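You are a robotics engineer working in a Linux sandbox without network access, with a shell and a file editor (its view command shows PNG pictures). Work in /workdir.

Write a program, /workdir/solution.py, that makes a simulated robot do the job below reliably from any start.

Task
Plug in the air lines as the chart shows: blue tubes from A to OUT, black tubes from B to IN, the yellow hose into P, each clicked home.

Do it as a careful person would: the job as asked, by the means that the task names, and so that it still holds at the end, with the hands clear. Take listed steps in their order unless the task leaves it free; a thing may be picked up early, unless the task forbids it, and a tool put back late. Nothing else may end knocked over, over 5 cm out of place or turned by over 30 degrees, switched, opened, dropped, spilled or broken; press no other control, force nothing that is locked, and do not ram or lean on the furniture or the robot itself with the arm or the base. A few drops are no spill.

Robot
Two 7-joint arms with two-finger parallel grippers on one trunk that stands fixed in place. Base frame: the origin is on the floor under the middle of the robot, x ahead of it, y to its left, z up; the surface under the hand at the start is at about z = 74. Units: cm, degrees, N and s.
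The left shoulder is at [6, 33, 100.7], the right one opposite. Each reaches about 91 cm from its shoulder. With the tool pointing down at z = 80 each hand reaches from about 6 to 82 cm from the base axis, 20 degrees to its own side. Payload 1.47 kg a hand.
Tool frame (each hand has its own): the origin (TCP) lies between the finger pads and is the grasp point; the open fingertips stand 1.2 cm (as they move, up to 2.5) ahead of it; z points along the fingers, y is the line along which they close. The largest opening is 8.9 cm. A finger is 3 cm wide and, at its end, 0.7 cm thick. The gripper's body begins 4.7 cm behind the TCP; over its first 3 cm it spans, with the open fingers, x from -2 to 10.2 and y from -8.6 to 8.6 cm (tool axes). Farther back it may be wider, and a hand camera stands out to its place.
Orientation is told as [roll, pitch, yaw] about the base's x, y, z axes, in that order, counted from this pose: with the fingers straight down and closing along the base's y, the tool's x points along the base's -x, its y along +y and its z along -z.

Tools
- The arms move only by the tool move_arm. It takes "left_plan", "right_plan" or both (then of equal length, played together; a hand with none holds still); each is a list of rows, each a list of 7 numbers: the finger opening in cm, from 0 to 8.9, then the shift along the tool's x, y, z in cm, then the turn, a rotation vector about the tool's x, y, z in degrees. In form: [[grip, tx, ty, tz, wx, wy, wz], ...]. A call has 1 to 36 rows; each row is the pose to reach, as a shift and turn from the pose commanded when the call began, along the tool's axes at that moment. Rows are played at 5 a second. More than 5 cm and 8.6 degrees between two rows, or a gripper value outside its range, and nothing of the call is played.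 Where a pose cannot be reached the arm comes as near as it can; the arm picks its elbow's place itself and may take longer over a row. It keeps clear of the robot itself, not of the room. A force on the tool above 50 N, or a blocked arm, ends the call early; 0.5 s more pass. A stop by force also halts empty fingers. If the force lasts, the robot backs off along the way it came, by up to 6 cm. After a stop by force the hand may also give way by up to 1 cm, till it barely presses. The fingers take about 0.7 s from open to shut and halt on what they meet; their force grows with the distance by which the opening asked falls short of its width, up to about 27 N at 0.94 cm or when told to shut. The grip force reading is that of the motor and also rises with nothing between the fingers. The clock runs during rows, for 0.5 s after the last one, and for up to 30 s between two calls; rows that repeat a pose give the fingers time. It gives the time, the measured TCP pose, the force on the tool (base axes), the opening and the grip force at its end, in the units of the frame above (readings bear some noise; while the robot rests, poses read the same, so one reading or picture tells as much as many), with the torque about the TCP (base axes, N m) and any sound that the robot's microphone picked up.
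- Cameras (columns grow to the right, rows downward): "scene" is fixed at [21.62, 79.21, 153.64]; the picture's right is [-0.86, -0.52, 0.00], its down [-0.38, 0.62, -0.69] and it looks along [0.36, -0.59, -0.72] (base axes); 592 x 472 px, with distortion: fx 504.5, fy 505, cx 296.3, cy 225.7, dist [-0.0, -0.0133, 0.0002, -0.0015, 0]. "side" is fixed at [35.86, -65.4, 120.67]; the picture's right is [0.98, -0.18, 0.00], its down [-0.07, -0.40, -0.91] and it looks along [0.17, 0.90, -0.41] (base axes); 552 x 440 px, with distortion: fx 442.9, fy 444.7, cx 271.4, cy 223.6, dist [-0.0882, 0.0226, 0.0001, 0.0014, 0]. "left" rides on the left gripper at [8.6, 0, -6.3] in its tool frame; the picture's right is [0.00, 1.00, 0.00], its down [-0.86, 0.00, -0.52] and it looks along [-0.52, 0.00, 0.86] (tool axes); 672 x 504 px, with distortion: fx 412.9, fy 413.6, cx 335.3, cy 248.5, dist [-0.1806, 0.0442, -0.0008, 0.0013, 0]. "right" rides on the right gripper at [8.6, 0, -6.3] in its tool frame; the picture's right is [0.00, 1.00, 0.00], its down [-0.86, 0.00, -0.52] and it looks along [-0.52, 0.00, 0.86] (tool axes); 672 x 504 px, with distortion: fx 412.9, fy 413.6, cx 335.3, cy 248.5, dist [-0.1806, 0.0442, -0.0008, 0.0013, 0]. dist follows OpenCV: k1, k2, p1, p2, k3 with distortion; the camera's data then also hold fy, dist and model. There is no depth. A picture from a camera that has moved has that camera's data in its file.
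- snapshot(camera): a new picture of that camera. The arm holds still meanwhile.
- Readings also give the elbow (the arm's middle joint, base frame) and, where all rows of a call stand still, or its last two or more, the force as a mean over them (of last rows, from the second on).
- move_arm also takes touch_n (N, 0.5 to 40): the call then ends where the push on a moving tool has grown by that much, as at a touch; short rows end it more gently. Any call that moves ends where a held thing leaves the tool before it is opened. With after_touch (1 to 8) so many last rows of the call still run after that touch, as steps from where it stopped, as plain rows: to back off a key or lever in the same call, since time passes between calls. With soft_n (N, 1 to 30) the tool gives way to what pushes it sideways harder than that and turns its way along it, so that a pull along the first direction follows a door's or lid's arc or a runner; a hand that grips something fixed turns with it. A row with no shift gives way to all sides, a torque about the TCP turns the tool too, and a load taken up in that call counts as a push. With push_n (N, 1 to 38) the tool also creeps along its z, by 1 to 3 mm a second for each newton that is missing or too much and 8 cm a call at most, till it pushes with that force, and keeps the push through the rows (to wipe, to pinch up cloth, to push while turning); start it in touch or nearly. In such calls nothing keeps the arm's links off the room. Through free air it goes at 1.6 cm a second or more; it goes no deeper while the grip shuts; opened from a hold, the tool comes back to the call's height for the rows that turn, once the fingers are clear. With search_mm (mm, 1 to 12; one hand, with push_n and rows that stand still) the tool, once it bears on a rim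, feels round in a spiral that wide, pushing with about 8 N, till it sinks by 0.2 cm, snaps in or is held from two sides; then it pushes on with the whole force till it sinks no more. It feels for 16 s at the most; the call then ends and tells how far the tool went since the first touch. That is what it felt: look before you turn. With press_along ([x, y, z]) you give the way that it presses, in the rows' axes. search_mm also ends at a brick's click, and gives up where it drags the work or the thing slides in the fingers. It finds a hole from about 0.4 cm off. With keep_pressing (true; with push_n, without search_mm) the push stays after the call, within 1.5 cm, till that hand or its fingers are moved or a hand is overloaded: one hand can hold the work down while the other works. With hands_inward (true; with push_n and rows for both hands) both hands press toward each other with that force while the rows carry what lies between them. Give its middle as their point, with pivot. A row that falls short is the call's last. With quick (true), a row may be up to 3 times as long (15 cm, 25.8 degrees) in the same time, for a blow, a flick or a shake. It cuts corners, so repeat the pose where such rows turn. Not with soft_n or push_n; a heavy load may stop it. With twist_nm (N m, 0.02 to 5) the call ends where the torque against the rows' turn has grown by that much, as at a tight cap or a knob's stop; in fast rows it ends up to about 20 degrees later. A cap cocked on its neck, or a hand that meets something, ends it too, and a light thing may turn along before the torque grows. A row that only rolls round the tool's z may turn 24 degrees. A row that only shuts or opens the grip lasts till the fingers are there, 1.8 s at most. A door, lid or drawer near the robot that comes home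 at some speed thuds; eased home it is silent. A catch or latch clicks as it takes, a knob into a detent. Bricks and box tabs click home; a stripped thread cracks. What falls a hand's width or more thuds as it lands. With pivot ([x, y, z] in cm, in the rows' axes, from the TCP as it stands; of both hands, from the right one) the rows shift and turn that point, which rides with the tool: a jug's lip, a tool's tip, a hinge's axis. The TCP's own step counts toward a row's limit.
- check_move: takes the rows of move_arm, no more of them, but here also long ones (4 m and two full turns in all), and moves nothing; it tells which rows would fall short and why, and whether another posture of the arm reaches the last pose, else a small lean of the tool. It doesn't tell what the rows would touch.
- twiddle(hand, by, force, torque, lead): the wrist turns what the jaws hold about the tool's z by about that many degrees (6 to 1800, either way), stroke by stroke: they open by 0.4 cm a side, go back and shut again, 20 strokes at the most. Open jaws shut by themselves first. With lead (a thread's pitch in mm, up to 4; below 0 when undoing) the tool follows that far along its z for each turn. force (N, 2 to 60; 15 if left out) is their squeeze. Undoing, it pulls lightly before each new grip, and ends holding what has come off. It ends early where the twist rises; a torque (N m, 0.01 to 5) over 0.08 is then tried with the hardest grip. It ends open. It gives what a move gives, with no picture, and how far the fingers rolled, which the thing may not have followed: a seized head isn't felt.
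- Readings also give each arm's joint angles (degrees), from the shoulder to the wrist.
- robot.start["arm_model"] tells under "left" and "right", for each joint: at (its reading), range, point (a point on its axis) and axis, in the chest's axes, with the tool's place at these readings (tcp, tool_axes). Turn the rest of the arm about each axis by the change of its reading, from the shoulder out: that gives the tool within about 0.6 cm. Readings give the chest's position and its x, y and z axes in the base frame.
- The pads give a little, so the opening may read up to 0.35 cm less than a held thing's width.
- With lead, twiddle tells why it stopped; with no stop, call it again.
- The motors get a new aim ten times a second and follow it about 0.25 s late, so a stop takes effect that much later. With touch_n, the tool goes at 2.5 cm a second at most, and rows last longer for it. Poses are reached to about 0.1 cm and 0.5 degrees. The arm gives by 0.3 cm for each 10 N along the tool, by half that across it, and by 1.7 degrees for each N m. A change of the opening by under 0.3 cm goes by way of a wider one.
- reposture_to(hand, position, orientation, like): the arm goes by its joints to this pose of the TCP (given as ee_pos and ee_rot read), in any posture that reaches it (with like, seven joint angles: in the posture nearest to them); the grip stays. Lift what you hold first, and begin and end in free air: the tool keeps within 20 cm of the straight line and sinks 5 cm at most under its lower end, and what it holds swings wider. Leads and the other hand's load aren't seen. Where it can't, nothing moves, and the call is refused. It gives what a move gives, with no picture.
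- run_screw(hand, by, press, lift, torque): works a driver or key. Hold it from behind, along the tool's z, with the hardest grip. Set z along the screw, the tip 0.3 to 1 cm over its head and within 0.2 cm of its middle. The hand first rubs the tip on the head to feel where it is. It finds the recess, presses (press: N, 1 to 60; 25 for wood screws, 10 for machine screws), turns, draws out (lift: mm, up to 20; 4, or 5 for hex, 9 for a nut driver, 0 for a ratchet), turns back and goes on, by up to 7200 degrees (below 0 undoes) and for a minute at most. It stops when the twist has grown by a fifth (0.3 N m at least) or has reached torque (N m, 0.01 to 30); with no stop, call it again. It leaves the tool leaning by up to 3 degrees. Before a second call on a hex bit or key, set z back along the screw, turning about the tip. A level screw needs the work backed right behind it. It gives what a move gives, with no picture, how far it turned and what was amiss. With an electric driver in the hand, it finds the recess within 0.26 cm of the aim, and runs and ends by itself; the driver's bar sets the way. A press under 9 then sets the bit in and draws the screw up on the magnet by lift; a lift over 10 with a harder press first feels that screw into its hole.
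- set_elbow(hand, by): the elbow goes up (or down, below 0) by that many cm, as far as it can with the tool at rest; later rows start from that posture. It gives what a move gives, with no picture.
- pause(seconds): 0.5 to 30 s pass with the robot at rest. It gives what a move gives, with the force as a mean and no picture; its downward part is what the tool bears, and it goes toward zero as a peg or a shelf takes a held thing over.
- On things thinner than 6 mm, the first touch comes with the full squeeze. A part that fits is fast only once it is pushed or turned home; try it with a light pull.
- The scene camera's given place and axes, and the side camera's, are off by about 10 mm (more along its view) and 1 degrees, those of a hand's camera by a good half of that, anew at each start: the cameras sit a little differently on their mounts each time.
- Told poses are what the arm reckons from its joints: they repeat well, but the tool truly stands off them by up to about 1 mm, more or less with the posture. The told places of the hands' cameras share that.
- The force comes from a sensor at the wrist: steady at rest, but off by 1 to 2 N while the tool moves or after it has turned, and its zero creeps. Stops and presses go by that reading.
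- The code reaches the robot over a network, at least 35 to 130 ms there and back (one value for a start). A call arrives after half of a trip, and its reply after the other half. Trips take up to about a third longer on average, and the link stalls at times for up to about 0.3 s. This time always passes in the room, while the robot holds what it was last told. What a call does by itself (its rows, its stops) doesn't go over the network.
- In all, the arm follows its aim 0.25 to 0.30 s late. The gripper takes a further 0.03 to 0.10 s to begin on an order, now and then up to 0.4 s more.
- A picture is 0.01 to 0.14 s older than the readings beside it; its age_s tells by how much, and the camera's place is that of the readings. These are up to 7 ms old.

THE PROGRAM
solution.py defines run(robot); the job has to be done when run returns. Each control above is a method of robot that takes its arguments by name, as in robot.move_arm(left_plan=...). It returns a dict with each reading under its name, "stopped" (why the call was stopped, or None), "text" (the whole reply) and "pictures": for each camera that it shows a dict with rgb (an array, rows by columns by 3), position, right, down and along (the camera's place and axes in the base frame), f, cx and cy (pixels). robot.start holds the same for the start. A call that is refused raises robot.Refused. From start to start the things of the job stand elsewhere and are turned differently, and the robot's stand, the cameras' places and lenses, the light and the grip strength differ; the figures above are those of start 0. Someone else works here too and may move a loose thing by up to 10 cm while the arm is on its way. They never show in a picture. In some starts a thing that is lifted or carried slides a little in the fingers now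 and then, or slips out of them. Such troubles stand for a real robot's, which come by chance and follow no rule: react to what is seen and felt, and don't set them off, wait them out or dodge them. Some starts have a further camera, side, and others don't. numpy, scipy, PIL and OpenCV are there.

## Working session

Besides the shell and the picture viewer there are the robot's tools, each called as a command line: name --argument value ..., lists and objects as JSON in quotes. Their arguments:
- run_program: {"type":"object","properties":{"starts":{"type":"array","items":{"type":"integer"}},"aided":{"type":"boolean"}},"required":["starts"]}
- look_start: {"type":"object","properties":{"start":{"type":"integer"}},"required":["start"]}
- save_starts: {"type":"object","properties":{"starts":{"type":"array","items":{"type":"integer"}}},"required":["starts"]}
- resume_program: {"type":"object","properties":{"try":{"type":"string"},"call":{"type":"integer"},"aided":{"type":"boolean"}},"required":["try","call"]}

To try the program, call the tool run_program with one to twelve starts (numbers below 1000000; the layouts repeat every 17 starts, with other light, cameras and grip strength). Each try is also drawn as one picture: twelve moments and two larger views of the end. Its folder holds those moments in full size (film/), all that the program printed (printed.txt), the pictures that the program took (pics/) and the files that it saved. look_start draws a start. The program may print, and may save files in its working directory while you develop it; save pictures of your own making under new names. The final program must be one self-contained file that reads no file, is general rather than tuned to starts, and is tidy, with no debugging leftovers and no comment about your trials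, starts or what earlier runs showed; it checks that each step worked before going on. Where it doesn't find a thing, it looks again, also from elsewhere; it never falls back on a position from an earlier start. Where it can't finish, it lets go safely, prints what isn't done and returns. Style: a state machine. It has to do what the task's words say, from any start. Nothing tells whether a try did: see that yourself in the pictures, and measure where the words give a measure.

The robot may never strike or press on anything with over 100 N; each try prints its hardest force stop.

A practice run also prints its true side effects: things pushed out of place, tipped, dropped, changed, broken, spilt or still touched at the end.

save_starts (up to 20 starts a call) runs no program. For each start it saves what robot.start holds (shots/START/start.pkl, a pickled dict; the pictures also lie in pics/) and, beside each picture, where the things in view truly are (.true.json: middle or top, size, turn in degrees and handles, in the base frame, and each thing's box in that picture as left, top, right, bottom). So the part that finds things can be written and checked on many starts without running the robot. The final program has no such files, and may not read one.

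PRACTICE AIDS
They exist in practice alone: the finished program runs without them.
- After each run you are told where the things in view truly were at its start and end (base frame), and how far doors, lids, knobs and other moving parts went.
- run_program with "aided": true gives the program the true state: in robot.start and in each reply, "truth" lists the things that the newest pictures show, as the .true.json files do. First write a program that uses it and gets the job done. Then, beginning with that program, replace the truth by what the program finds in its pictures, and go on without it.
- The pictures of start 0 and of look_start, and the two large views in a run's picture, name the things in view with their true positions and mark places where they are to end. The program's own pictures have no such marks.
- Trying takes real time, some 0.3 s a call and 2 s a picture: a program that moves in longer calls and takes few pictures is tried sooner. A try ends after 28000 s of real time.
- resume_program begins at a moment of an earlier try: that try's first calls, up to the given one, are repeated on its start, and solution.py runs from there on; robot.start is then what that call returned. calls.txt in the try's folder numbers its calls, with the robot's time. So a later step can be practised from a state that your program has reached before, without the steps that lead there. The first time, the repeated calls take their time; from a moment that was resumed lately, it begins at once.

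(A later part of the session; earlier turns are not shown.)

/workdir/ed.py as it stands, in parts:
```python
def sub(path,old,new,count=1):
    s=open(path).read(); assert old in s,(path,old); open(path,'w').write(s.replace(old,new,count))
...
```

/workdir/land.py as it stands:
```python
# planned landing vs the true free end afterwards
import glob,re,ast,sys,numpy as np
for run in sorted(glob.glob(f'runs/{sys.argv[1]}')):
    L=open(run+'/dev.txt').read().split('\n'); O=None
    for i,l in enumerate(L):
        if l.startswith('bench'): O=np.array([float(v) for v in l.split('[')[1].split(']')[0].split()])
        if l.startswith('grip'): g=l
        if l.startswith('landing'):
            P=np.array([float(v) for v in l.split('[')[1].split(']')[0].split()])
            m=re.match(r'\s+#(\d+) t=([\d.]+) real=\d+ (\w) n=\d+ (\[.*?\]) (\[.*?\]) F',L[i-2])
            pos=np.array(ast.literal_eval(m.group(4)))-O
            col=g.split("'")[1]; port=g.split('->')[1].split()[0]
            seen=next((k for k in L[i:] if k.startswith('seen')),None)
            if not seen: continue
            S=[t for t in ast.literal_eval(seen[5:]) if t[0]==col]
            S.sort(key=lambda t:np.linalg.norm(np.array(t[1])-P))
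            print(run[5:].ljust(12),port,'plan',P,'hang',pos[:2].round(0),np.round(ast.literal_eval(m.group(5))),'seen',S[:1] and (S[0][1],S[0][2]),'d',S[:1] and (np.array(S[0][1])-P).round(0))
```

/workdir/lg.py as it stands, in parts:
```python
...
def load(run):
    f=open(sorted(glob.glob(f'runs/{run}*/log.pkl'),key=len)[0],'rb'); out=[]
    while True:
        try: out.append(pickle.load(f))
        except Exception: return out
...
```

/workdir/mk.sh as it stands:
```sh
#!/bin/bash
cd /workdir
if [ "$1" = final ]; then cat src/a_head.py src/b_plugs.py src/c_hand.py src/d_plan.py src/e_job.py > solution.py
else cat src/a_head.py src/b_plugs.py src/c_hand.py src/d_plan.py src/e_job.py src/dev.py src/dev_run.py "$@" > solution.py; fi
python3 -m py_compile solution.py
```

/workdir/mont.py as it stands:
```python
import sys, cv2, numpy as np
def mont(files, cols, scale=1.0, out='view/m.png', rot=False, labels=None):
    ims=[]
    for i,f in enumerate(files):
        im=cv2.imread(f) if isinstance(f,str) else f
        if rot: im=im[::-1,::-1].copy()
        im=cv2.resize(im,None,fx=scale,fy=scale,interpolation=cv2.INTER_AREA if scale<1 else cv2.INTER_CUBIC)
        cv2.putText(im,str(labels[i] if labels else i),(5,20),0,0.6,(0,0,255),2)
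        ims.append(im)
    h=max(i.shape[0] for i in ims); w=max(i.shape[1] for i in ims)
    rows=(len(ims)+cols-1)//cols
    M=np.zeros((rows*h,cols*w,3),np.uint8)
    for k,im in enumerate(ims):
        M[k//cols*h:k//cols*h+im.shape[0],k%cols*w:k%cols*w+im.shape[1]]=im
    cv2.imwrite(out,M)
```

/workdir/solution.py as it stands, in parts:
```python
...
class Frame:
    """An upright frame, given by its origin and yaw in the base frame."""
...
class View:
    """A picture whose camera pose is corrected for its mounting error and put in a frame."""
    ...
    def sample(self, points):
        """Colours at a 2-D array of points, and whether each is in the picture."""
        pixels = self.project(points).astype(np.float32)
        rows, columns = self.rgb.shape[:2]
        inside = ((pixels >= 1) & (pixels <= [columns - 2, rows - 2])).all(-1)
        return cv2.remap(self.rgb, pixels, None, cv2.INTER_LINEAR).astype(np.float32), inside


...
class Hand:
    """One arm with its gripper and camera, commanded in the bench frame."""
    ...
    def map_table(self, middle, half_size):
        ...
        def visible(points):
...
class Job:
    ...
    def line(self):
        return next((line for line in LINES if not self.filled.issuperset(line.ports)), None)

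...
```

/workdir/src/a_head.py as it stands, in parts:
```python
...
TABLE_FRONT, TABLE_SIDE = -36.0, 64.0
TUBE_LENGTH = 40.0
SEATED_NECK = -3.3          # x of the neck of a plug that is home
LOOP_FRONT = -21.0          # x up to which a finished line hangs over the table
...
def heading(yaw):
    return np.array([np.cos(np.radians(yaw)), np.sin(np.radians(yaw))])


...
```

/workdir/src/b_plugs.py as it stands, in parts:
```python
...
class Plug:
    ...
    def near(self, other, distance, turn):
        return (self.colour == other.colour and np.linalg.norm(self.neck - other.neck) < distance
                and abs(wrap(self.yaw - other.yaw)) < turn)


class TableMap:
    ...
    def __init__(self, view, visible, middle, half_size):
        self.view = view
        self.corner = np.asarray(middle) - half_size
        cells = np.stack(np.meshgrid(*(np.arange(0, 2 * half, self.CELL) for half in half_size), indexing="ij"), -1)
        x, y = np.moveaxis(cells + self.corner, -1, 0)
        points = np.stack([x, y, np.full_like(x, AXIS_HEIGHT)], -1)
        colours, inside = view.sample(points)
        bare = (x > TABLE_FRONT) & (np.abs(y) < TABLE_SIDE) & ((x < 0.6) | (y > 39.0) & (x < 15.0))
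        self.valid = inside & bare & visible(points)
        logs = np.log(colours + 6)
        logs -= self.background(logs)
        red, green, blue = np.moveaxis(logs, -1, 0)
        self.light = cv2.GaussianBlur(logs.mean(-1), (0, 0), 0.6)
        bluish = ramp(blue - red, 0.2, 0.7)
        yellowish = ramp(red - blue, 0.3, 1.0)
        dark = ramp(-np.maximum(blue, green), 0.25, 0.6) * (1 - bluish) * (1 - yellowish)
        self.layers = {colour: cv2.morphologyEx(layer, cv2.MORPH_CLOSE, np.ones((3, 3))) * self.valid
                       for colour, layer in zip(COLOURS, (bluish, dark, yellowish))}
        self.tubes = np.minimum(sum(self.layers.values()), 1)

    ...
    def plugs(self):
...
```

View /workdir/runs/038_start71/film.png

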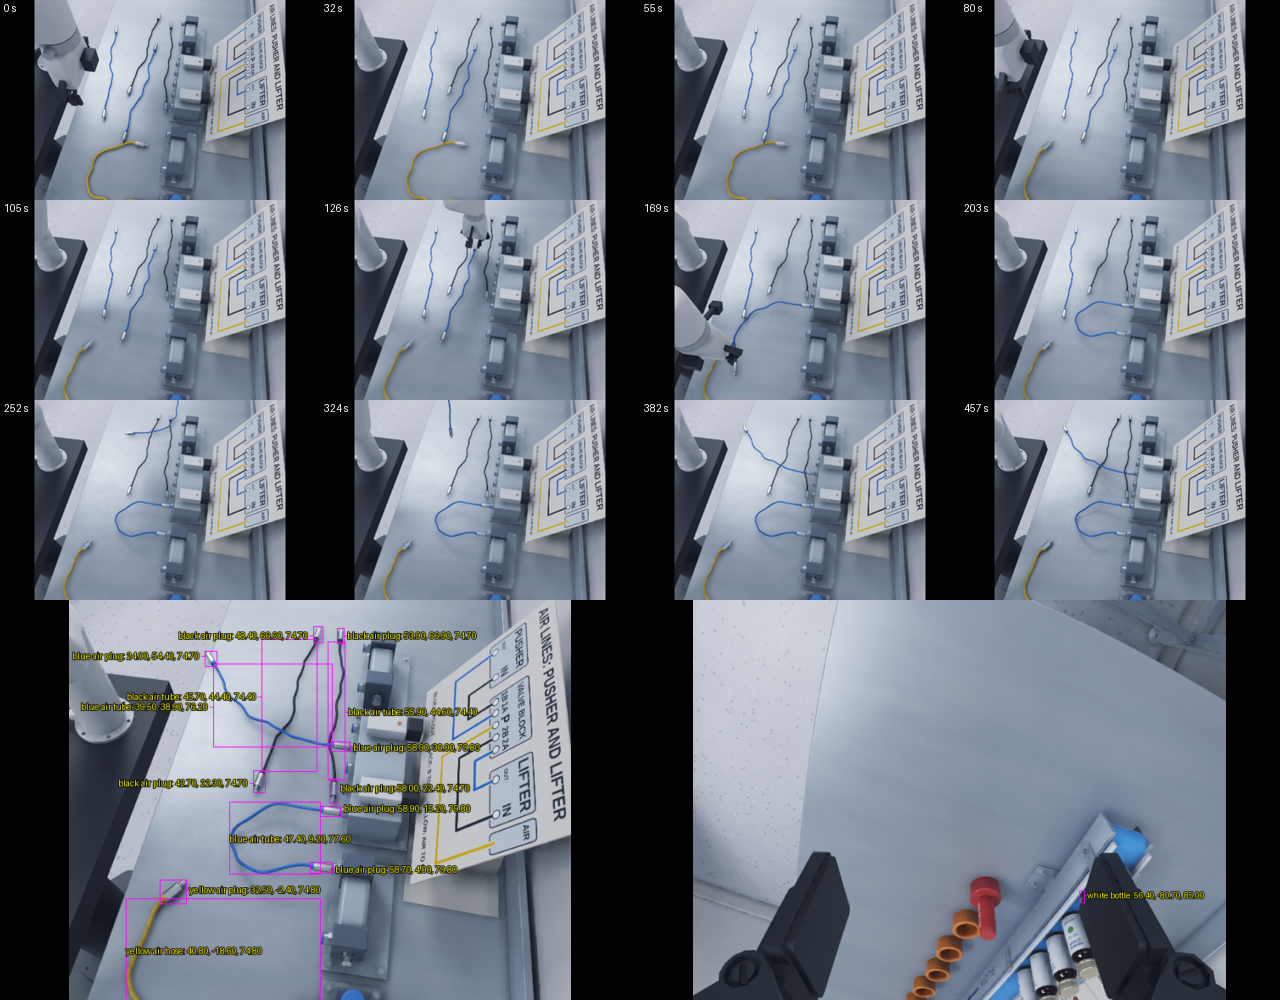

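View /workdir/runs/038_start70/film.png

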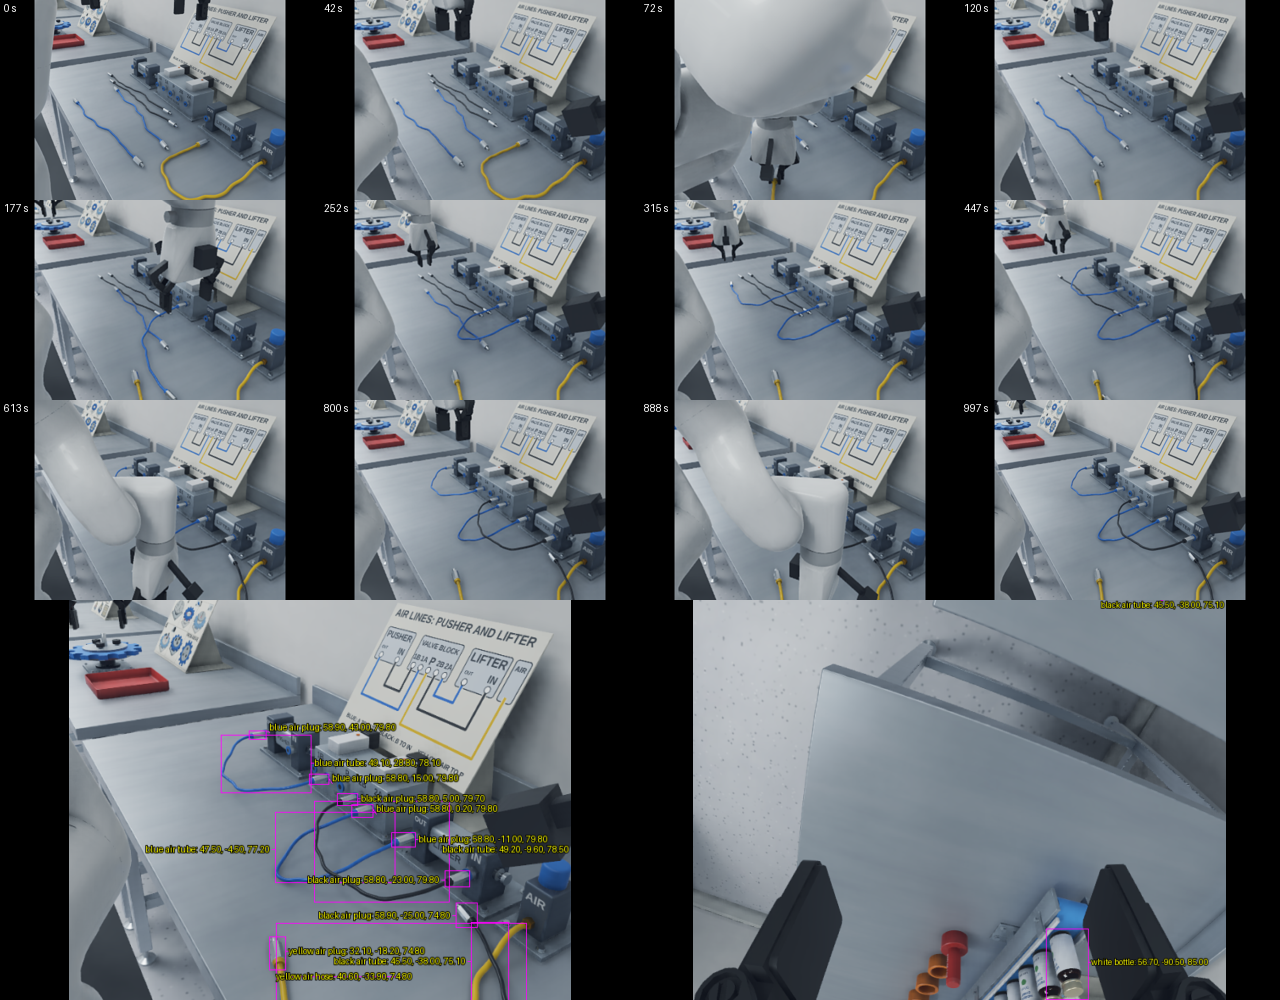

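View /workdir/runs/038_start74/film.png

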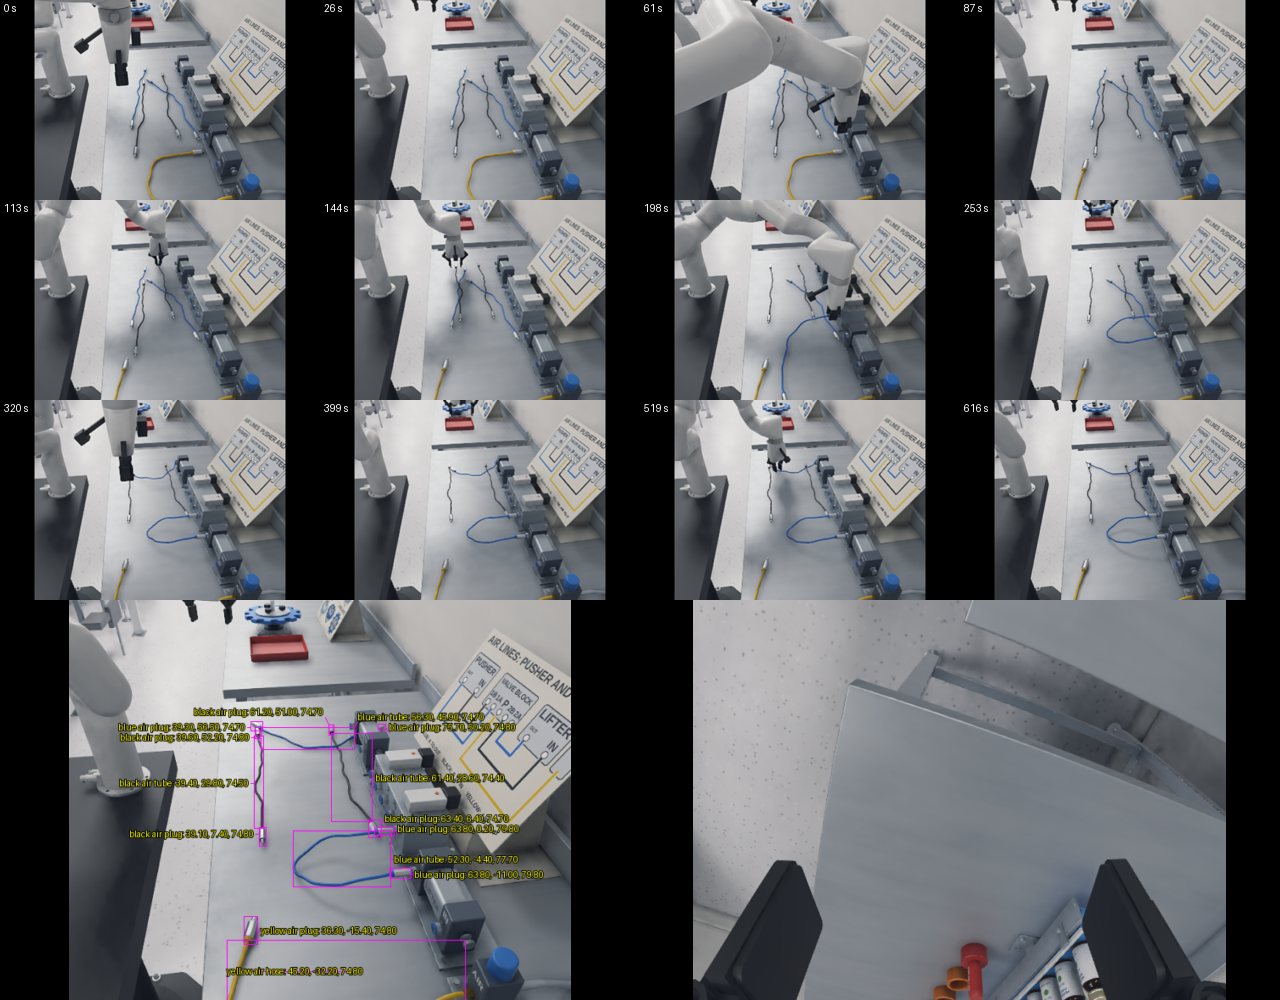

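```bash
cd /workdir && cat lg.py; cat devlib.py | head -40; python3 sh.py 038_start70 250 296 -m -t | cut -c1-220
```

```text
import pickle,glob,numpy as np,cv2,sys
from mont import mont
def load(run):
    f=open(sorted(glob.glob(f'runs/{run}*/log.pkl'),key=len)[0],'rb'); out=[]
    while True:
        try: out.append(pickle.load(f))
        except Exception: return out
def img(e):
    im=e[2]['pictures'][e[1]]['rgb'][...,::-1]
    return (im[::-1,::-1] if e[1] in('left','right') else im).copy()
if __name__=='__main__':
    L=load(sys.argv[1]); sel=[e for e in L if eval(sys.argv[2],{'n':e[0],'c':e[1]})]
    mont([img(e) for e in sel],int(sys.argv[3]),float(sys.argv[4]),'view/a.png',labels=[e[0] for e in sel])
import numpy as np, cv2, pickle, time
from scipy.spatial.transform import Rotation as Rot
R0=np.diag([-1.,1,-1])
def RPY(r,p,y): return Rot.from_euler('xyz',[r,p,y],degrees=True).as_matrix()@R0
class Dev:
    def __init__(s,robot):
        s.r=robot; s.last=robot.start; s.grip={h:min(8.9,robot.start[h+'_gripper_width']+0.01) for h in('left','right')}; s.log=[]; s.t=time.time()
    def pose(s,h): return np.array(s.last[h+'_ee_pos'],float),RPY(*s.last[h+'_ee_rot'])
    def note(s,tag,rep,full=False):
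        if 'left_ee_pos' in rep: s.last=rep
        print('##',tag,'real %.1f'%(time.time()-s.t),'pics',list(rep.get('pictures',{})),'stopped',rep.get('stopped')); s.t=time.time()
        if full: print(rep['text'])
        return rep
    def rows(s,h,pts,grip=None,v=3.0,w=8.0):
        p0,Ra=s.pose(h); g=s.grip[h] if grip is None else grip; s.grip[h]=g
        out=[];p,R=p0,Ra
        for q,Q in pts:
            q=np.array(q,float); rv=Rot.from_matrix(R.T@Q).as_rotvec()
            n=max(1,int(np.ceil(max(np.linalg.norm(q-p)/v,np.degrees(np.linalg.norm(rv))/w))))
            for i in range(1,n+1):
                pi=p+(q-p)*i/n; Ri=R@Rot.from_rotvec(rv*i/n).as_matrix()
                out.append([g,*(Ra.T@(pi-p0)),*Rot.from_matrix(Ra.T@Ri).as_rotvec(degrees=True)])
            p,R=q,Q
        return [[float(x) for x in r] for r in out]
    def go(s,h,pts,grip=None,v=3.0,w=8.0,hold=0,full=False,**kw):
        rows=s.rows(h,pts,grip,v,w); rows+= [rows[-1]]*hold
        rep=s.note('go',s.r.move_arm(**{h+'_plan':rows},**kw),full)
        print('   ',h,rep['time_s'],rep[h+'_ee_pos'],rep[h+'_ee_rot'],'F',rep[h+'_force'],'T',rep[h+'_ft_torque'],'w',rep[h+'_gripper_width'],rep[h+'_finger_force'],'q',rep[h+'_joint angles'])
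        return rep
    def snap(s,c):
        rep=s.note('snap '+c,s.r.snapshot(camera=c)); s.log.append((c,rep)); pickle.dump(s.log,open('log.pkl','wb')); return rep['pictures'][c]
  #250 t=532.7 r n=14 [30.08, -62.09, 104.88] [-0.1, 0.2, -69.7] F [0.2, -0.1, -0.1] w 2.89 0.0 q [-3, -26, -38, 123, -16, 79, -146]
  #251 t=534.2 r n=0 [30.07, -62.07, 104.86] [-0.1, 0.1, -69.7] F [-0.1, 0.1, 0.0] w 2.83 0.1 q [-34, -20, -14, 123, -5, 77, -156]
  #252 t=539.6 l n=21 [34.51, -12.04, 110.65] [0.2, 0.0, 0.0] F [-0.6, -2.0, -0.1] w 8.88 0.1 q [23, 16, 43, 78, -11, 90, -115]
  #253 t=541.3 l n=0 [34.56, -12.05, 110.67] [0.3, 0.0, 0.1] F [-0.9, -1.9, -0.2] w 8.88 0.1 q [56, 12, 2, 78, -1, 89, -122]
  #254 snap left  blu(-1,-21,5.8|0,90) blu(-1,-10,5.8|-1,91) bla(-30,-37,0.7|102,89) bla(-2,-35,0.7|57,90) blu(-1,33,5.8|1,90) blu(-1,5,5.8|-1,91) bla(-1,-33,5.8|0,89) bla(-1,-5,5.7|0,92) yel(-29,-28,0.8|74,90)
  #255 t=544.2 l n=10 [34.62, 16.05, 110.8] [-0.2, -0.2, 0.0] F [-0.8, -2.3, 0.2] w 8.88 0.1 q [45, -28, -11, 120, -5, 88, -144]
  #256 snap left  
  #257 t=548.1 l n=15 [43.03, 45.63, 106.75] [0.3, 0.0, 90.0] F [-0.4, -0.2, 0.6] w 8.88 0.1 q [15, -20, -28, 117, -9, 80, -100]
  #258 snap left  
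seen [('black', [-2.1, -35.2], 58, 0.82), ('black', [-29.5, -36.6], 99, 0.8), ('yellow', [-28.6, -28.1], 74, 0.76)]
== CHOOSE  # 258
grip right ('black', [-29.5, -36.6], 99, 0.8) -2.4 0 0 room 0.81 strain 0.0 -> ('black', [-25.0, -36.6], 99, 0.8) depth -0.02
== PICK  # 258
  #259 t=551.1 l n=8 [30.0, 62.02, 104.76] [-0.3, 0.1, 69.8] F [-0.1, -0.5, 0.5] w 8.88 0.1 q [9, -32, -47, 123, -23, 81, -139]
  #260 t=552.8 l n=0 [30.03, 62.02, 104.77] [-0.3, 0.2, 69.9] F [0.0, -0.5, 0.7] w 8.88 0.0 q [-33, -21, -15, 123, -5, 77, -156]
  #261 t=558.5 r n=25 [31.01, -35.35, 94.61] [0.2, 0.2, 126.3] F [-0.5, -0.2, 0.0] w 2.83 0.0 q [-52, -58, 38, 155, 32, 78, 17]
  #262 t=560.2 r n=5 [31.13, -30.75, 89.09] [0.1, -0.4, 99.2] F [0.0, 0.3, 0.4] w 2.83 0.1 q [-51, -64, 52, 160, 47, 77, 45]
  #263 snap right  
  #264 t=562.4 r n=5 [31.19, -30.88, 79.02] [-0.2, 0.0, 98.8] F [-0.5, 0.1, 0.1] w 2.83 0.0 q [-40, -31, 56, 170, 44, 38, 56]
  #265 t=563.7 r n=2 [31.11, -30.8, 77.52] [-0.2, -0.1, 99.3] F [0.0, -0.2, 0.2] w 2.89 0.0 q [-36, -23, 52, 171, 39, 30, 59]
  #266 t=565.7 r n=7 [31.22, -30.88, 76.49] [-0.2, 0.0, 99.2] F [0.0, -0.3, 1.3] w 2.89 0.7 q [-35, -18, 50, 171, 35, 25, 62] the force on the tool changed by as much as was asked{'stopped in row 7 (right hand)': "the fo
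  #267 t=567.1 r n=3 [31.18, -30.88, 76.49] [-0.2, 0.0, 99.2] F [-0.07, 0.02, 0.33] w 0.51 27.6 q [-35, -18, 50, 171, 35, 25, 62]
grip right ('black', [-29.5, -36.6], 99, 0.8) -2.4 0 0 room 0.81 strain 0.0 -> ('black', [-25.0, -36.6], 99, 0.8) depth -0.06
== PUT_DOWN  # 267
  #268 t=569.0 r n=6 [35.61, -30.8, 77.5] [0.3, 0.2, 99.2] F [0.0, 0.1, -0.2] w 0.51 28.0 q [-47, -12, 57, 163, 24, 26, 68]
  #269 t=570.9 r n=6 [35.65, -30.8, 76.49] [0.3, 0.2, 99.2] F [-0.7, 0.6, 1.0] w 0.51 27.9 q [-50, -9, 59, 163, 20, 23, 71] the force on the tool changed by as much as was asked{'stopped in row 6 (right hand)': "the forc
  #270 t=572.6 r n=3 [35.64, -30.82, 76.49] [0.3, 0.1, 99.1] F [-0.34, 0.29, 0.28] w 5.0 0.0 q [-50, -9, 59, 163, 20, 23, 72]
  #271 t=574.6 r n=6 [35.69, -30.81, 89.0] [0.3, 0.1, 99.1] F [-0.1, 0.2, -0.2] w 5.0 0.0 q [-37, -37, 40, 156, 27, 57, 63]
== SURVEY  # 271
  #272 t=580.3 r n=25 [30.78, -57.54, 103.0] [0.0, 0.3, -97.4] F [0.0, 0.6, -0.2] w 5.0 0.0 q [-16, -28, -23, 131, -11, 76, -117]
  #273 t=582.0 r n=5 [29.96, -62.03, 104.72] [-0.2, -0.1, -70.1] F [0.1, 0.5, -0.2] w 5.0 0.2 q [-11, -24, -32, 123, -13, 78, -148]
  #274 t=583.3 r n=0 [29.99, -62.07, 104.76] [-0.2, -0.1, -70.1] F [-0.2, 0.3, -0.2] w 5.0 0.1 q [-33, -21, -14, 124, -5, 76, -155]
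  #275 t=588.3 l n=21 [34.57, -12.0, 110.82] [0.0, -0.2, 0.2] F [-0.5, -2.0, 0.2] w 8.88 0.1 q [11, 20, 60, 78, -18, 91, -111]
  #276 t=590.3 l n=0 [34.55, -12.0, 110.82] [0.1, -0.2, 0.1] F [-0.6, -1.8, 0.0] w 8.88 0.1 q [55, 12, 3, 78, -1, 89, -122]
  #277 snap left  bla(-30,-38,0.7|114,89) bla(-2,-36,0.7|67,89) yel(-29,-28,0.8|75,90)
  #278 t=593.2 l n=10 [34.61, 16.02, 110.73] [0.0, 0.0, 0.0] F [-0.6, -2.3, -0.2] w 8.88 0.1 q [45, -28, -11, 120, -5, 88, -144]
  #279 snap left  
  #280 t=597.1 l n=15 [42.88, 45.62, 106.82] [0.0, 0.3, 90.3] F [0.2, -0.2, 0.2] w 8.88 0.1 q [15, -20, -28, 118, -9, 80, -100]
  #281 snap left  
seen [('yellow', [-28.7, -28.2], 74, 0.78), ('black', [-1.8, -35.4], 66, 0.77), ('black', [-29.6, -38.1], 110, 0.69)]
== CHOOSE  # 281
grip right ('black', [-29.6, -38.1], 110, 0.69) 1.05 0 0 room 0.1 strain 0.0 -> ('black', [-25.1, -38.1], 110, 0.69) depth -0.06
== PICK  # 281
  #282 t=600.5 l n=8 [30.0, 62.06, 104.77] [0.0, 0.1, 70.1] F [-0.2, -0.4, 0.5] w 8.88 0.1 q [9, -32, -46, 122, -23, 82, -139]
  #283 t=602.2 l n=0 [30.04, 61.99, 104.79] [0.0, 0.3, 70.1] F [-0.2, -0.7, 0.3] w 8.88 0.2 q [-33, -20, -14, 123, -5, 77, -156]
  #284 t=608.3 r n=25 [30.64, -31.45, 93.65] [0.2, 0.2, 123.2] F [-0.1, 0.3, -0.2] w 2.81 0.1 q [-49, -64, 42, 156, 37, 81, 24]
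  #285 t=609.5 r n=3 [30.75, -28.9, 89.06] [0.1, -0.4, 109.6] F [-0.2, 0.2, -0.3] w 2.81 0.1 q [-48, -66, 53, 160, 48, 79, 38]
  #286 snap right  
  #287 t=611.9 r n=5 [30.71, -28.93, 79.13] [-0.2, 0.0, 109.7] F [-0.2, 0.4, -0.1] w 2.81 0.1 q [-30, -30, 50, 170, 40, 36, 52]
  #288 t=613.1 r n=3 [30.76, -28.92, 77.51] [-0.2, 0.0, 109.7] F [-0.2, 0.2, -0.3] w 2.81 0.0 q [-30, -23, 50, 171, 38, 29, 54]
  #289 t=614.4 r n=7 [30.81, -28.91, 77.28] [-0.3, 0.0, 109.7] F [-0.3, -0.3, 1.0] w 2.81 0.5 q [-30, -22, 51, 171, 38, 28, 54] the force on the tool changed by as much as was asked{'stopped in row 3 (right hand)': "the 
  #290 t=615.9 r n=3 [30.8, -28.91, 77.27] [-0.2, 0.0, 109.7] F [-0.14, -0.06, 0.25] w 1.35 28.2 q [-30, -22, 51, 171, 38, 28, 54]
grip right ('black', [-29.6, -38.1], 110, 0.69) 1.05 0 0 room 0.1 strain 0.0 -> ('black', [-25.1, -38.1], 110, 0.69) depth 0.72
== PUT_DOWN  # 290
  #291 t=617.7 r n=6 [35.14, -28.95, 77.5] [0.1, 0.2, 109.2] F [-0.2, -0.4, -0.3] w 1.35 28.2 q [-42, -13, 56, 164, 25, 26, 62]
  #292 t=619.0 r n=6 [35.22, -28.98, 77.27] [0.1, 0.2, 109.3] F [-0.5, 0.2, 0.2] w 1.35 27.9 q [-43, -12, 56, 164, 24, 25, 62] the force on the tool changed by as much as was asked{'stopped in row 3 (right hand)': "the f
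  #293 t=620.6 r n=3 [35.22, -28.98, 77.27] [0.1, 0.2, 109.2] F [-0.11, 0.11, 0.03] w 4.97 0.0 q [-43, -12, 56, 164, 24, 25, 62]
  #294 t=622.5 r n=6 [35.19, -28.94, 89.72] [0.0, 0.2, 109.3] F [0.0, 0.0, 0.0] w 4.97 0.0 q [-32, -38, 39, 156, 27, 59, 57]
== SURVEY  # 294
  #295 t=628.1 r n=25 [30.43, -59.41, 103.9] [0.0, -0.1, -83.9] F [-0.4, 0.0, 0.6] w 4.97 0.1 q [-10, -28, -30, 127, -14, 77, -130]
  #296 t=629.4 r n=3 [30.0, -62.01, 104.78] [-0.1, 0.1, -70.0] F [-0.1, 0.0, -0.1] w 4.97 0.0 q [-9, -25, -34, 123, -14, 78, -147]
```

```bash
cd /workdir && ./mk.sh final && cat > t_edge.py <<'EOF'
import sys,numpy as np,cv2
from lg import load
from solution import *
def ortho(e,z=0.0,lo=(-50,-70),hi=(10,70),k=6):
    m=e[3]; v=View(e[2]['pictures'][e[1]],m['errors'][e[1]],Frame(m['origin'],m['yaw']))
    x,y=np.meshgrid(np.arange(hi[0],lo[0],-1/k),np.arange(hi[1],lo[1],-1/k),indexing='ij')
    c,ins=v.sample(np.stack([x,y,np.full_like(x,z)],-1)); return c,ins
rows=[]
for arg in sys.argv[1:]:
    run,ns=arg.split(':'); ns=[int(n) for n in ns.split(',')]; L={e[0]:e for e in load(run)}
    im=None
    for n in ns:
        c,ins=ortho(L[n]); im=np.where(ins[...,None],c,0 if im is None else im)
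    im=im.astype(np.uint8)[...,::-1].copy()
    for xx in (-30,-36,-42): cv2.line(im,(0,(10-xx)*6),(840,(10-xx)*6),(0,0,255),1)
    cv2.putText(im,run,(5,15),0,.5,(0,255,255)); rows.append(im)
cv2.imwrite('view/a.png',np.vstack(rows))
EOF
grep -h "snap left" runs/038_start71/dev.txt | cut -c1-20 | sed -n '30,42p' | tr '\n' ' '; echo; grep -h "snap left" runs/038_start74/dev.txt | cut -c1-20 | sed -n '5,9p'| tr '\n' ' '; echo; grep -h "snap left" runs/031_start103/dev.txt | cut -c1-20 | sed -n '5,9p'| tr '\n' ' '
```

```text
  #158 snap left [('   #168 snap left [('   #170 snap left [('   #172 snap left [('   #174 snap left [('   #176 snap left [('   #178 snap left [('   #180 snap left [('   #183 snap left [('   #185 snap left [('   #187 snap left [('   #189 snap left [('   #191 snap left [(' 
  #24 snap left [('b   #26 snap left [('b   #28 snap left [('b   #45 snap left [('b   #47 snap left [('b 
  #25 snap left []   #27 snap left []   #29 snap left []   #32 snap left []   #34 snap left [] 
```

```bash
cd /workdir && python3 t_edge.py 038_start71:170,172,174,168 038_start74:24,26,28 031_start103:25,27,29
```

```text
Traceback (most recent call last):
  File "/workdir/t_edge.py", line 13, in <module>
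    c,ins=ortho(L[n]); im=np.where(ins[...,None],c,0 if im is None else im)
          ~~~~~^^^^^^
  File "/workdir/t_edge.py", line 5, in ortho
    m=e[3]; v=View(e[2]['pictures'][e[1]],m['errors'][e[1]],Frame(m['origin'],m['yaw']))
                                          ~^^^^^^^^^^
KeyError: 'errors'
```

View /workdir/view/a.png

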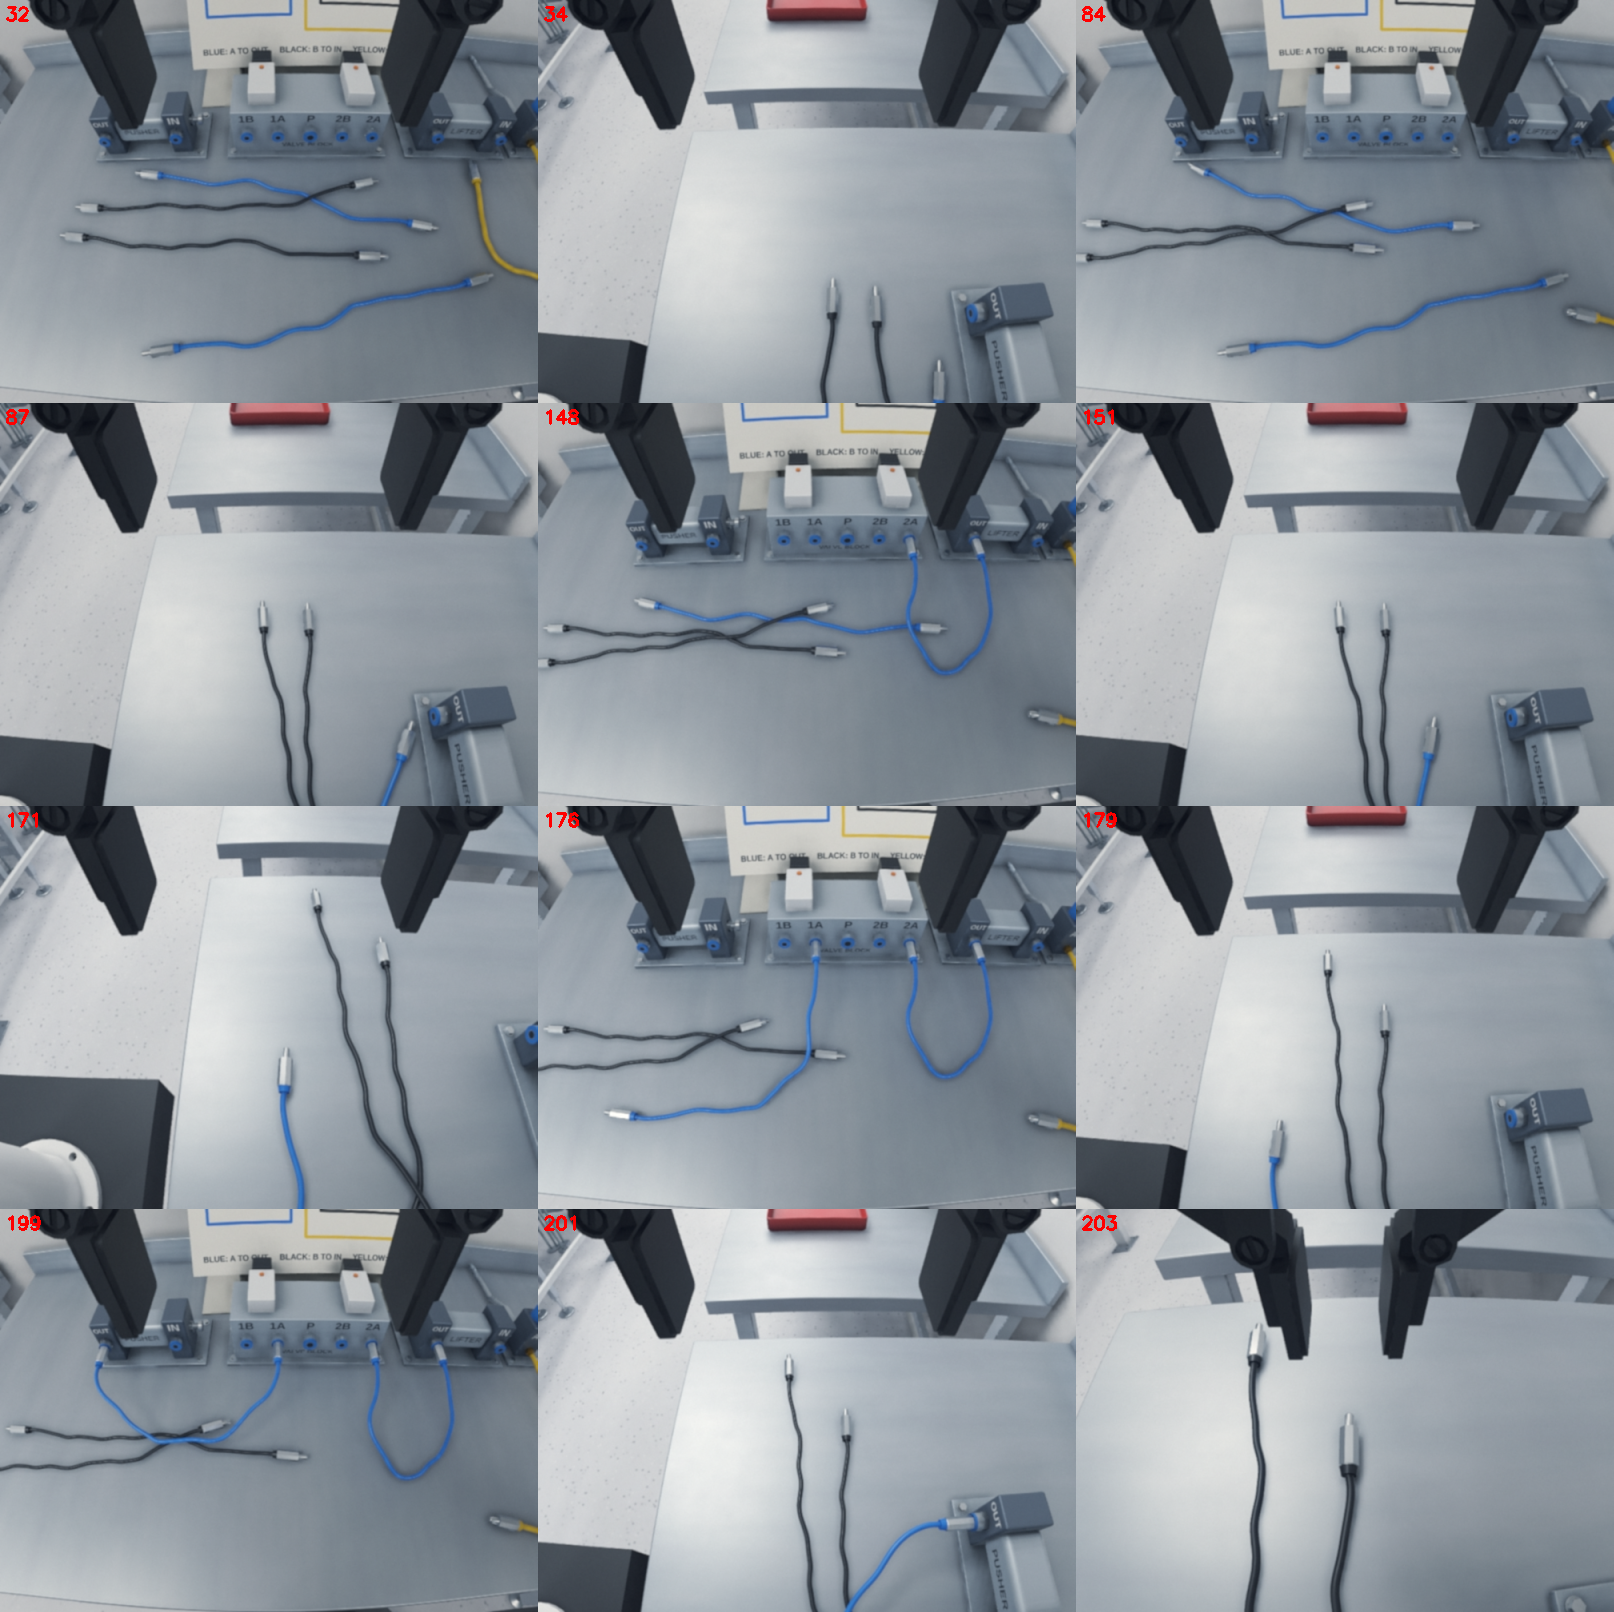

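```bash
cd /workdir && sed -i 's/m=e\[3\]; /m=META; /; s/    im=None$/    im=None; META=L[max(L)][3]/' t_edge.py && python3 sh.py 038_start74 0 50 -t | cut -c1-40 | head -20; python3 t_edge.py 038_start71:170,172,174,168 038_start74:24,26,28 031_start103:25,27,29 && echo drawn
```

```text
== FIND_BENCH  # 0
== CALIBRATE  # 1
bench [65.11 10.13 74.  ] 0.14 [array([0
== SURVEY  # 21
  #24 snap left  blu(-26,-6,0.7|-99,90) 
  #26 snap left  
  #28 snap left  
seen [('blue', [-1.1, -16.0], -84, 0.82)
== CHOOSE  # 28
grip right ('yellow', [-2.7, -23.7], 0, 
== PICK  # 28
  #32 snap right  
grip right ('yellow', [-2.7, -23.7], 0, 
== PUT_DOWN  # 36
== SURVEY  # 40
  #45 snap left  yel(-29,-26,0.8|73,90)
  #47 snap left  
  #49 snap left  
seen [('blue', [-1.2, -16.1], -86, 0.83)
== CHOOSE  # 49
drawn
```

View /workdir/view/a.png

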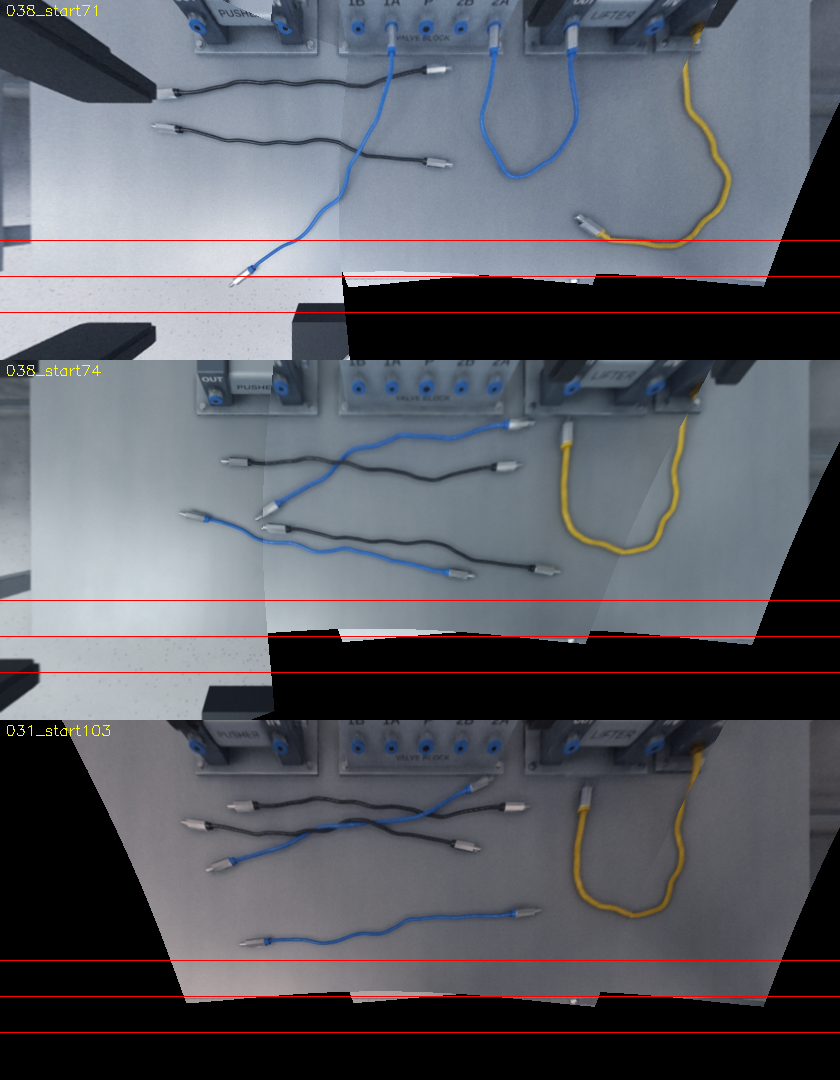

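```bash
cd /workdir && rm -rf src_v038 && cp -r src src_v038 && python3 land.py '038*' | awk '{$6=$6};1' | sed 's/hang.*seen/seen/' | cut -c5- | column -c 200 | head -30; cp solution.py old_solution_mod.py; python3 - <<'EOF'
from ed import *
sub('src/b_plugs.py','''        bare = (x > TABLE_FRONT) & (np.abs(y) < TABLE_SIDE) & ((x < 0.6) | (y > 39.0) & (x < 15.0))
        self.valid = inside & bare & visible(points)
''','''        on_table = (x > TABLE_FRONT - OVERHANG) & (np.abs(y) < TABLE_SIDE + OVERHANG)
        off_bench = (x < 0.6) | (y > 39.0) & (x < 15.0)
        self.valid = inside & on_table & off_bench & visible(points)
''')
sub('src/a_head.py','''TUBE_LENGTH = 40.0
''','''OVERHANG = 3.0              # how far a plug can lie out over the table's edge
TUBE_LENGTH = 40.0
''')
EOF
./mk.sh final; cat > t_over.py <<'EOF'
import sys,glob,numpy as np
from multiprocessing import Pool
from lg import load
import solution as N, old_solution_mod as O
class R: start={}
def maps(M,e,m):
    h=M.Hand(R,e[1]); h.frame=M.Frame(m['origin'],m['yaw']); h.camera_error=m['errors'][e[1]]; h.reply=e[2]; h.picture=lambda:e[2]['pictures'][e[1]]
    p=h.pose
    if p[2]<20 or abs(p[4])>20: return None
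    eye=p[:2]-8.6*M.heading(p[3])
    return [q for q in h.map_table((-15.0-(3 if M is N else 0)/2,eye[1]+15*M.heading(p[3])[1]),(22.0+(1.5 if M is N else 0),33.0)).plugs() if q.score>0.3]
def one(run):
    L=load(run); m=L[-1][3]; out=[]; n=0
    for e in L:
        if e[1] not in('left','right') or not e[3]: continue
        a=maps(O,e,m)
        if a is None: continue
        b=maps(N,e,m); n+=1
        f=lambda p:(p.colour,p.neck.round(1).tolist(),round(p.yaw),round(p.score,2))
        new=[f(p) for p in b if not any(p.near(q,1,20) for q in a)]; lost=[f(p) for p in a if not any(p.near(q,1,20) for q in b)]
        if new or lost: out.append(f'{run} #{e[0]} new {new} lost {lost}')
    return n,out
runs=[r[5:] for p in sys.argv[1:] for r in sorted(glob.glob('runs/'+p))]
with Pool(8) as P:
    tot=0
    for n,o in P.imap(one,runs):
        tot+=n
        for l in o: print(l)
print(tot,'maps')
EOF
nproc; time python3 t_over.py '038*' '031*'
```

```text
2
038_start70 #357 new [('black', [-36.2, 7.7], 98, 0.51)] lost []
038_start70 #412 new [('black', [-36.3, 7.7], 94, 0.43)] lost []
038_start70 #445 new [('black', [-36.2, 7.7], 98, 0.56)] lost []
038_start70 #458 new [('black', [-36.3, 5.7], 98, 0.77)] lost []
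038_start70 #472 new [('black', [-36.5, 3.6], 98, 0.76)] lost []
038_start71 #41 new [] lost [('black', [-2.0, -6.1], -82, 0.32)]
038_start71 #86 new [('black', [-35.8, -28.5], 4, 0.47)] lost []
038_start71 #146 new [('black', [-35.7, -20.0], -22, 0.34), ('black', [-35.5, -21.0], 0, 0.35)] lost []
038_start71 #168 new [('blue', [-34.5, 27.8], 124, 0.55)] lost []
038_start71 #172 new [('blue', [-34.7, 27.7], 120, 0.47)] lost []
038_start71 #174 new [('blue', [-34.5, 27.9], 126, 0.59)] lost []
038_start71 #176 new [('blue', [-34.5, 27.8], 123, 0.59)] lost []
038_start71 #180 new [('blue', [-34.7, 27.7], 123, 0.59)] lost []
038_start71 #183 new [('blue', [-34.5, 27.9], 126, 0.57)] lost []
038_start71 #187 new [('blue', [-34.5, 27.9], 114, 0.3)] lost []
038_start71 #189 new [('black', [-35.7, -20.3], -21, 0.33)] lost []
038_start71 #191 new [('blue', [-34.5, 27.9], 122, 0.56)] lost []
038_start71 #195 new [('blue', [-34.6, 27.7], 124, 0.59)] lost []
038_start71 #197 new [('blue', [-34.5, 27.9], 126, 0.63)] lost []
038_start71 #207 new [('blue', [-34.5, 27.8], 124, 0.58)] lost []
038_start71 #213 new [('blue', [-34.5, 27.8], 124, 0.6)] lost []
038_start71 #218 new [('black', [-36.3, -4.1], 100, 0.78)] lost []
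038_start73 #32 new [] lost [('black', [-22.0, 33.9], 94, 0.32)]
038_start73 #51 new [('blue', [-3.9, -12.9], -92, 0.76)] lost []
038_start73 #198 new [('blue', [-7.1, 34.7], 51, 0.31), ('black', [-36.2, 7.6], 96, 0.36)] lost [('blue', [-7.1, 34.6], 76, 0.31)]
038_start73 #299 new [('black', [-36.1, 7.6], 94, 0.44)] lost []
038_start74 #221 new [] lost [('black', [-1.8, -1.7], -82, 0.32)]
038_start75 #26 new [('yellow', [-11.8, -26.4], 3, 0.61)] lost []
038_start75 #224 new [('black', [-36.5, 7.6], 94, 0.52)] lost []
038_start75 #283 new [('black', [-36.4, 7.7], 93, 0.58)] lost []
038_start75 #318 new [('black', [-36.5, 7.6], 93, 0.48)] lost []
038_start75 #353 new [('black', [-36.4, 7.6], 93, 0.55)] lost []
038_start76 #216 new [('black', [-35.9, -26.1], 14, 0.33), ('black', [-35.9, -25.3], -2, 0.43)] lost []
038_start77 #211 new [('black', [-36.9, 20.7], 88, 0.35)] lost []
038_start78 #83 new [('black', [-35.8, -30.2], 24, 0.34), ('black', [-36.0, -29.3], 3, 0.45)] lost []
038_start78 #208 new [('black', [-35.5, -21.0], 6, 0.42), ('black', [-35.8, -20.2], -12, 0.31)] lost []
038_start78 #268 new [('black', [-35.8, -19.8], -15, 0.37)] lost []
038_start78 #384 new [('black', [-35.8, -20.7], 4, 0.43), ('black', [-35.8, -19.8], -16, 0.37)] lost []
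038_start79 #145 new [('blue', [-15.0, 27.7], 46, 0.3)] lost []
031_start102 #186 new [('black', [-35.8, -23.4], -2, 0.3)] lost []
031_start105 #82 new [('black', [-35.7, -29.4], 16, 0.36), ('black', [-35.8, -28.8], 0, 0.46)] lost []
031_start105 #105 new [] lost [('black', [-2.1, -2.2], -76, 0.32)]
031_start105 #150 new [('black', [-11.9, 39.6], 88, 0.3)] lost []
031_start105 #152 new [('black', [-35.7, -22.0], 2, 0.36)] lost []
031_start105 #165 new [('black', [-6.5, 38.3], 92, 0.35)] lost []
031_start105 #180 new [('black', [-36.2, -4.6], 100, 0.76)] lost []
031_start107 #233 new [('black', [-36.3, 7.6], 94, 0.45)] lost []
031_start112 #85 new [('black', [-35.5, -29.5], 6, 0.32)] lost []
031_start112 #107 new [('blue', [-10.4, -18.7], -100, 0.3)] lost []
031_start112 #260 new [('black', [-37.4, -19.0], 112, 0.3)] lost []
988 mapsbash: column: command not found

real	6m3.783s
user	10m38.467s
sys	1m11.904s
```

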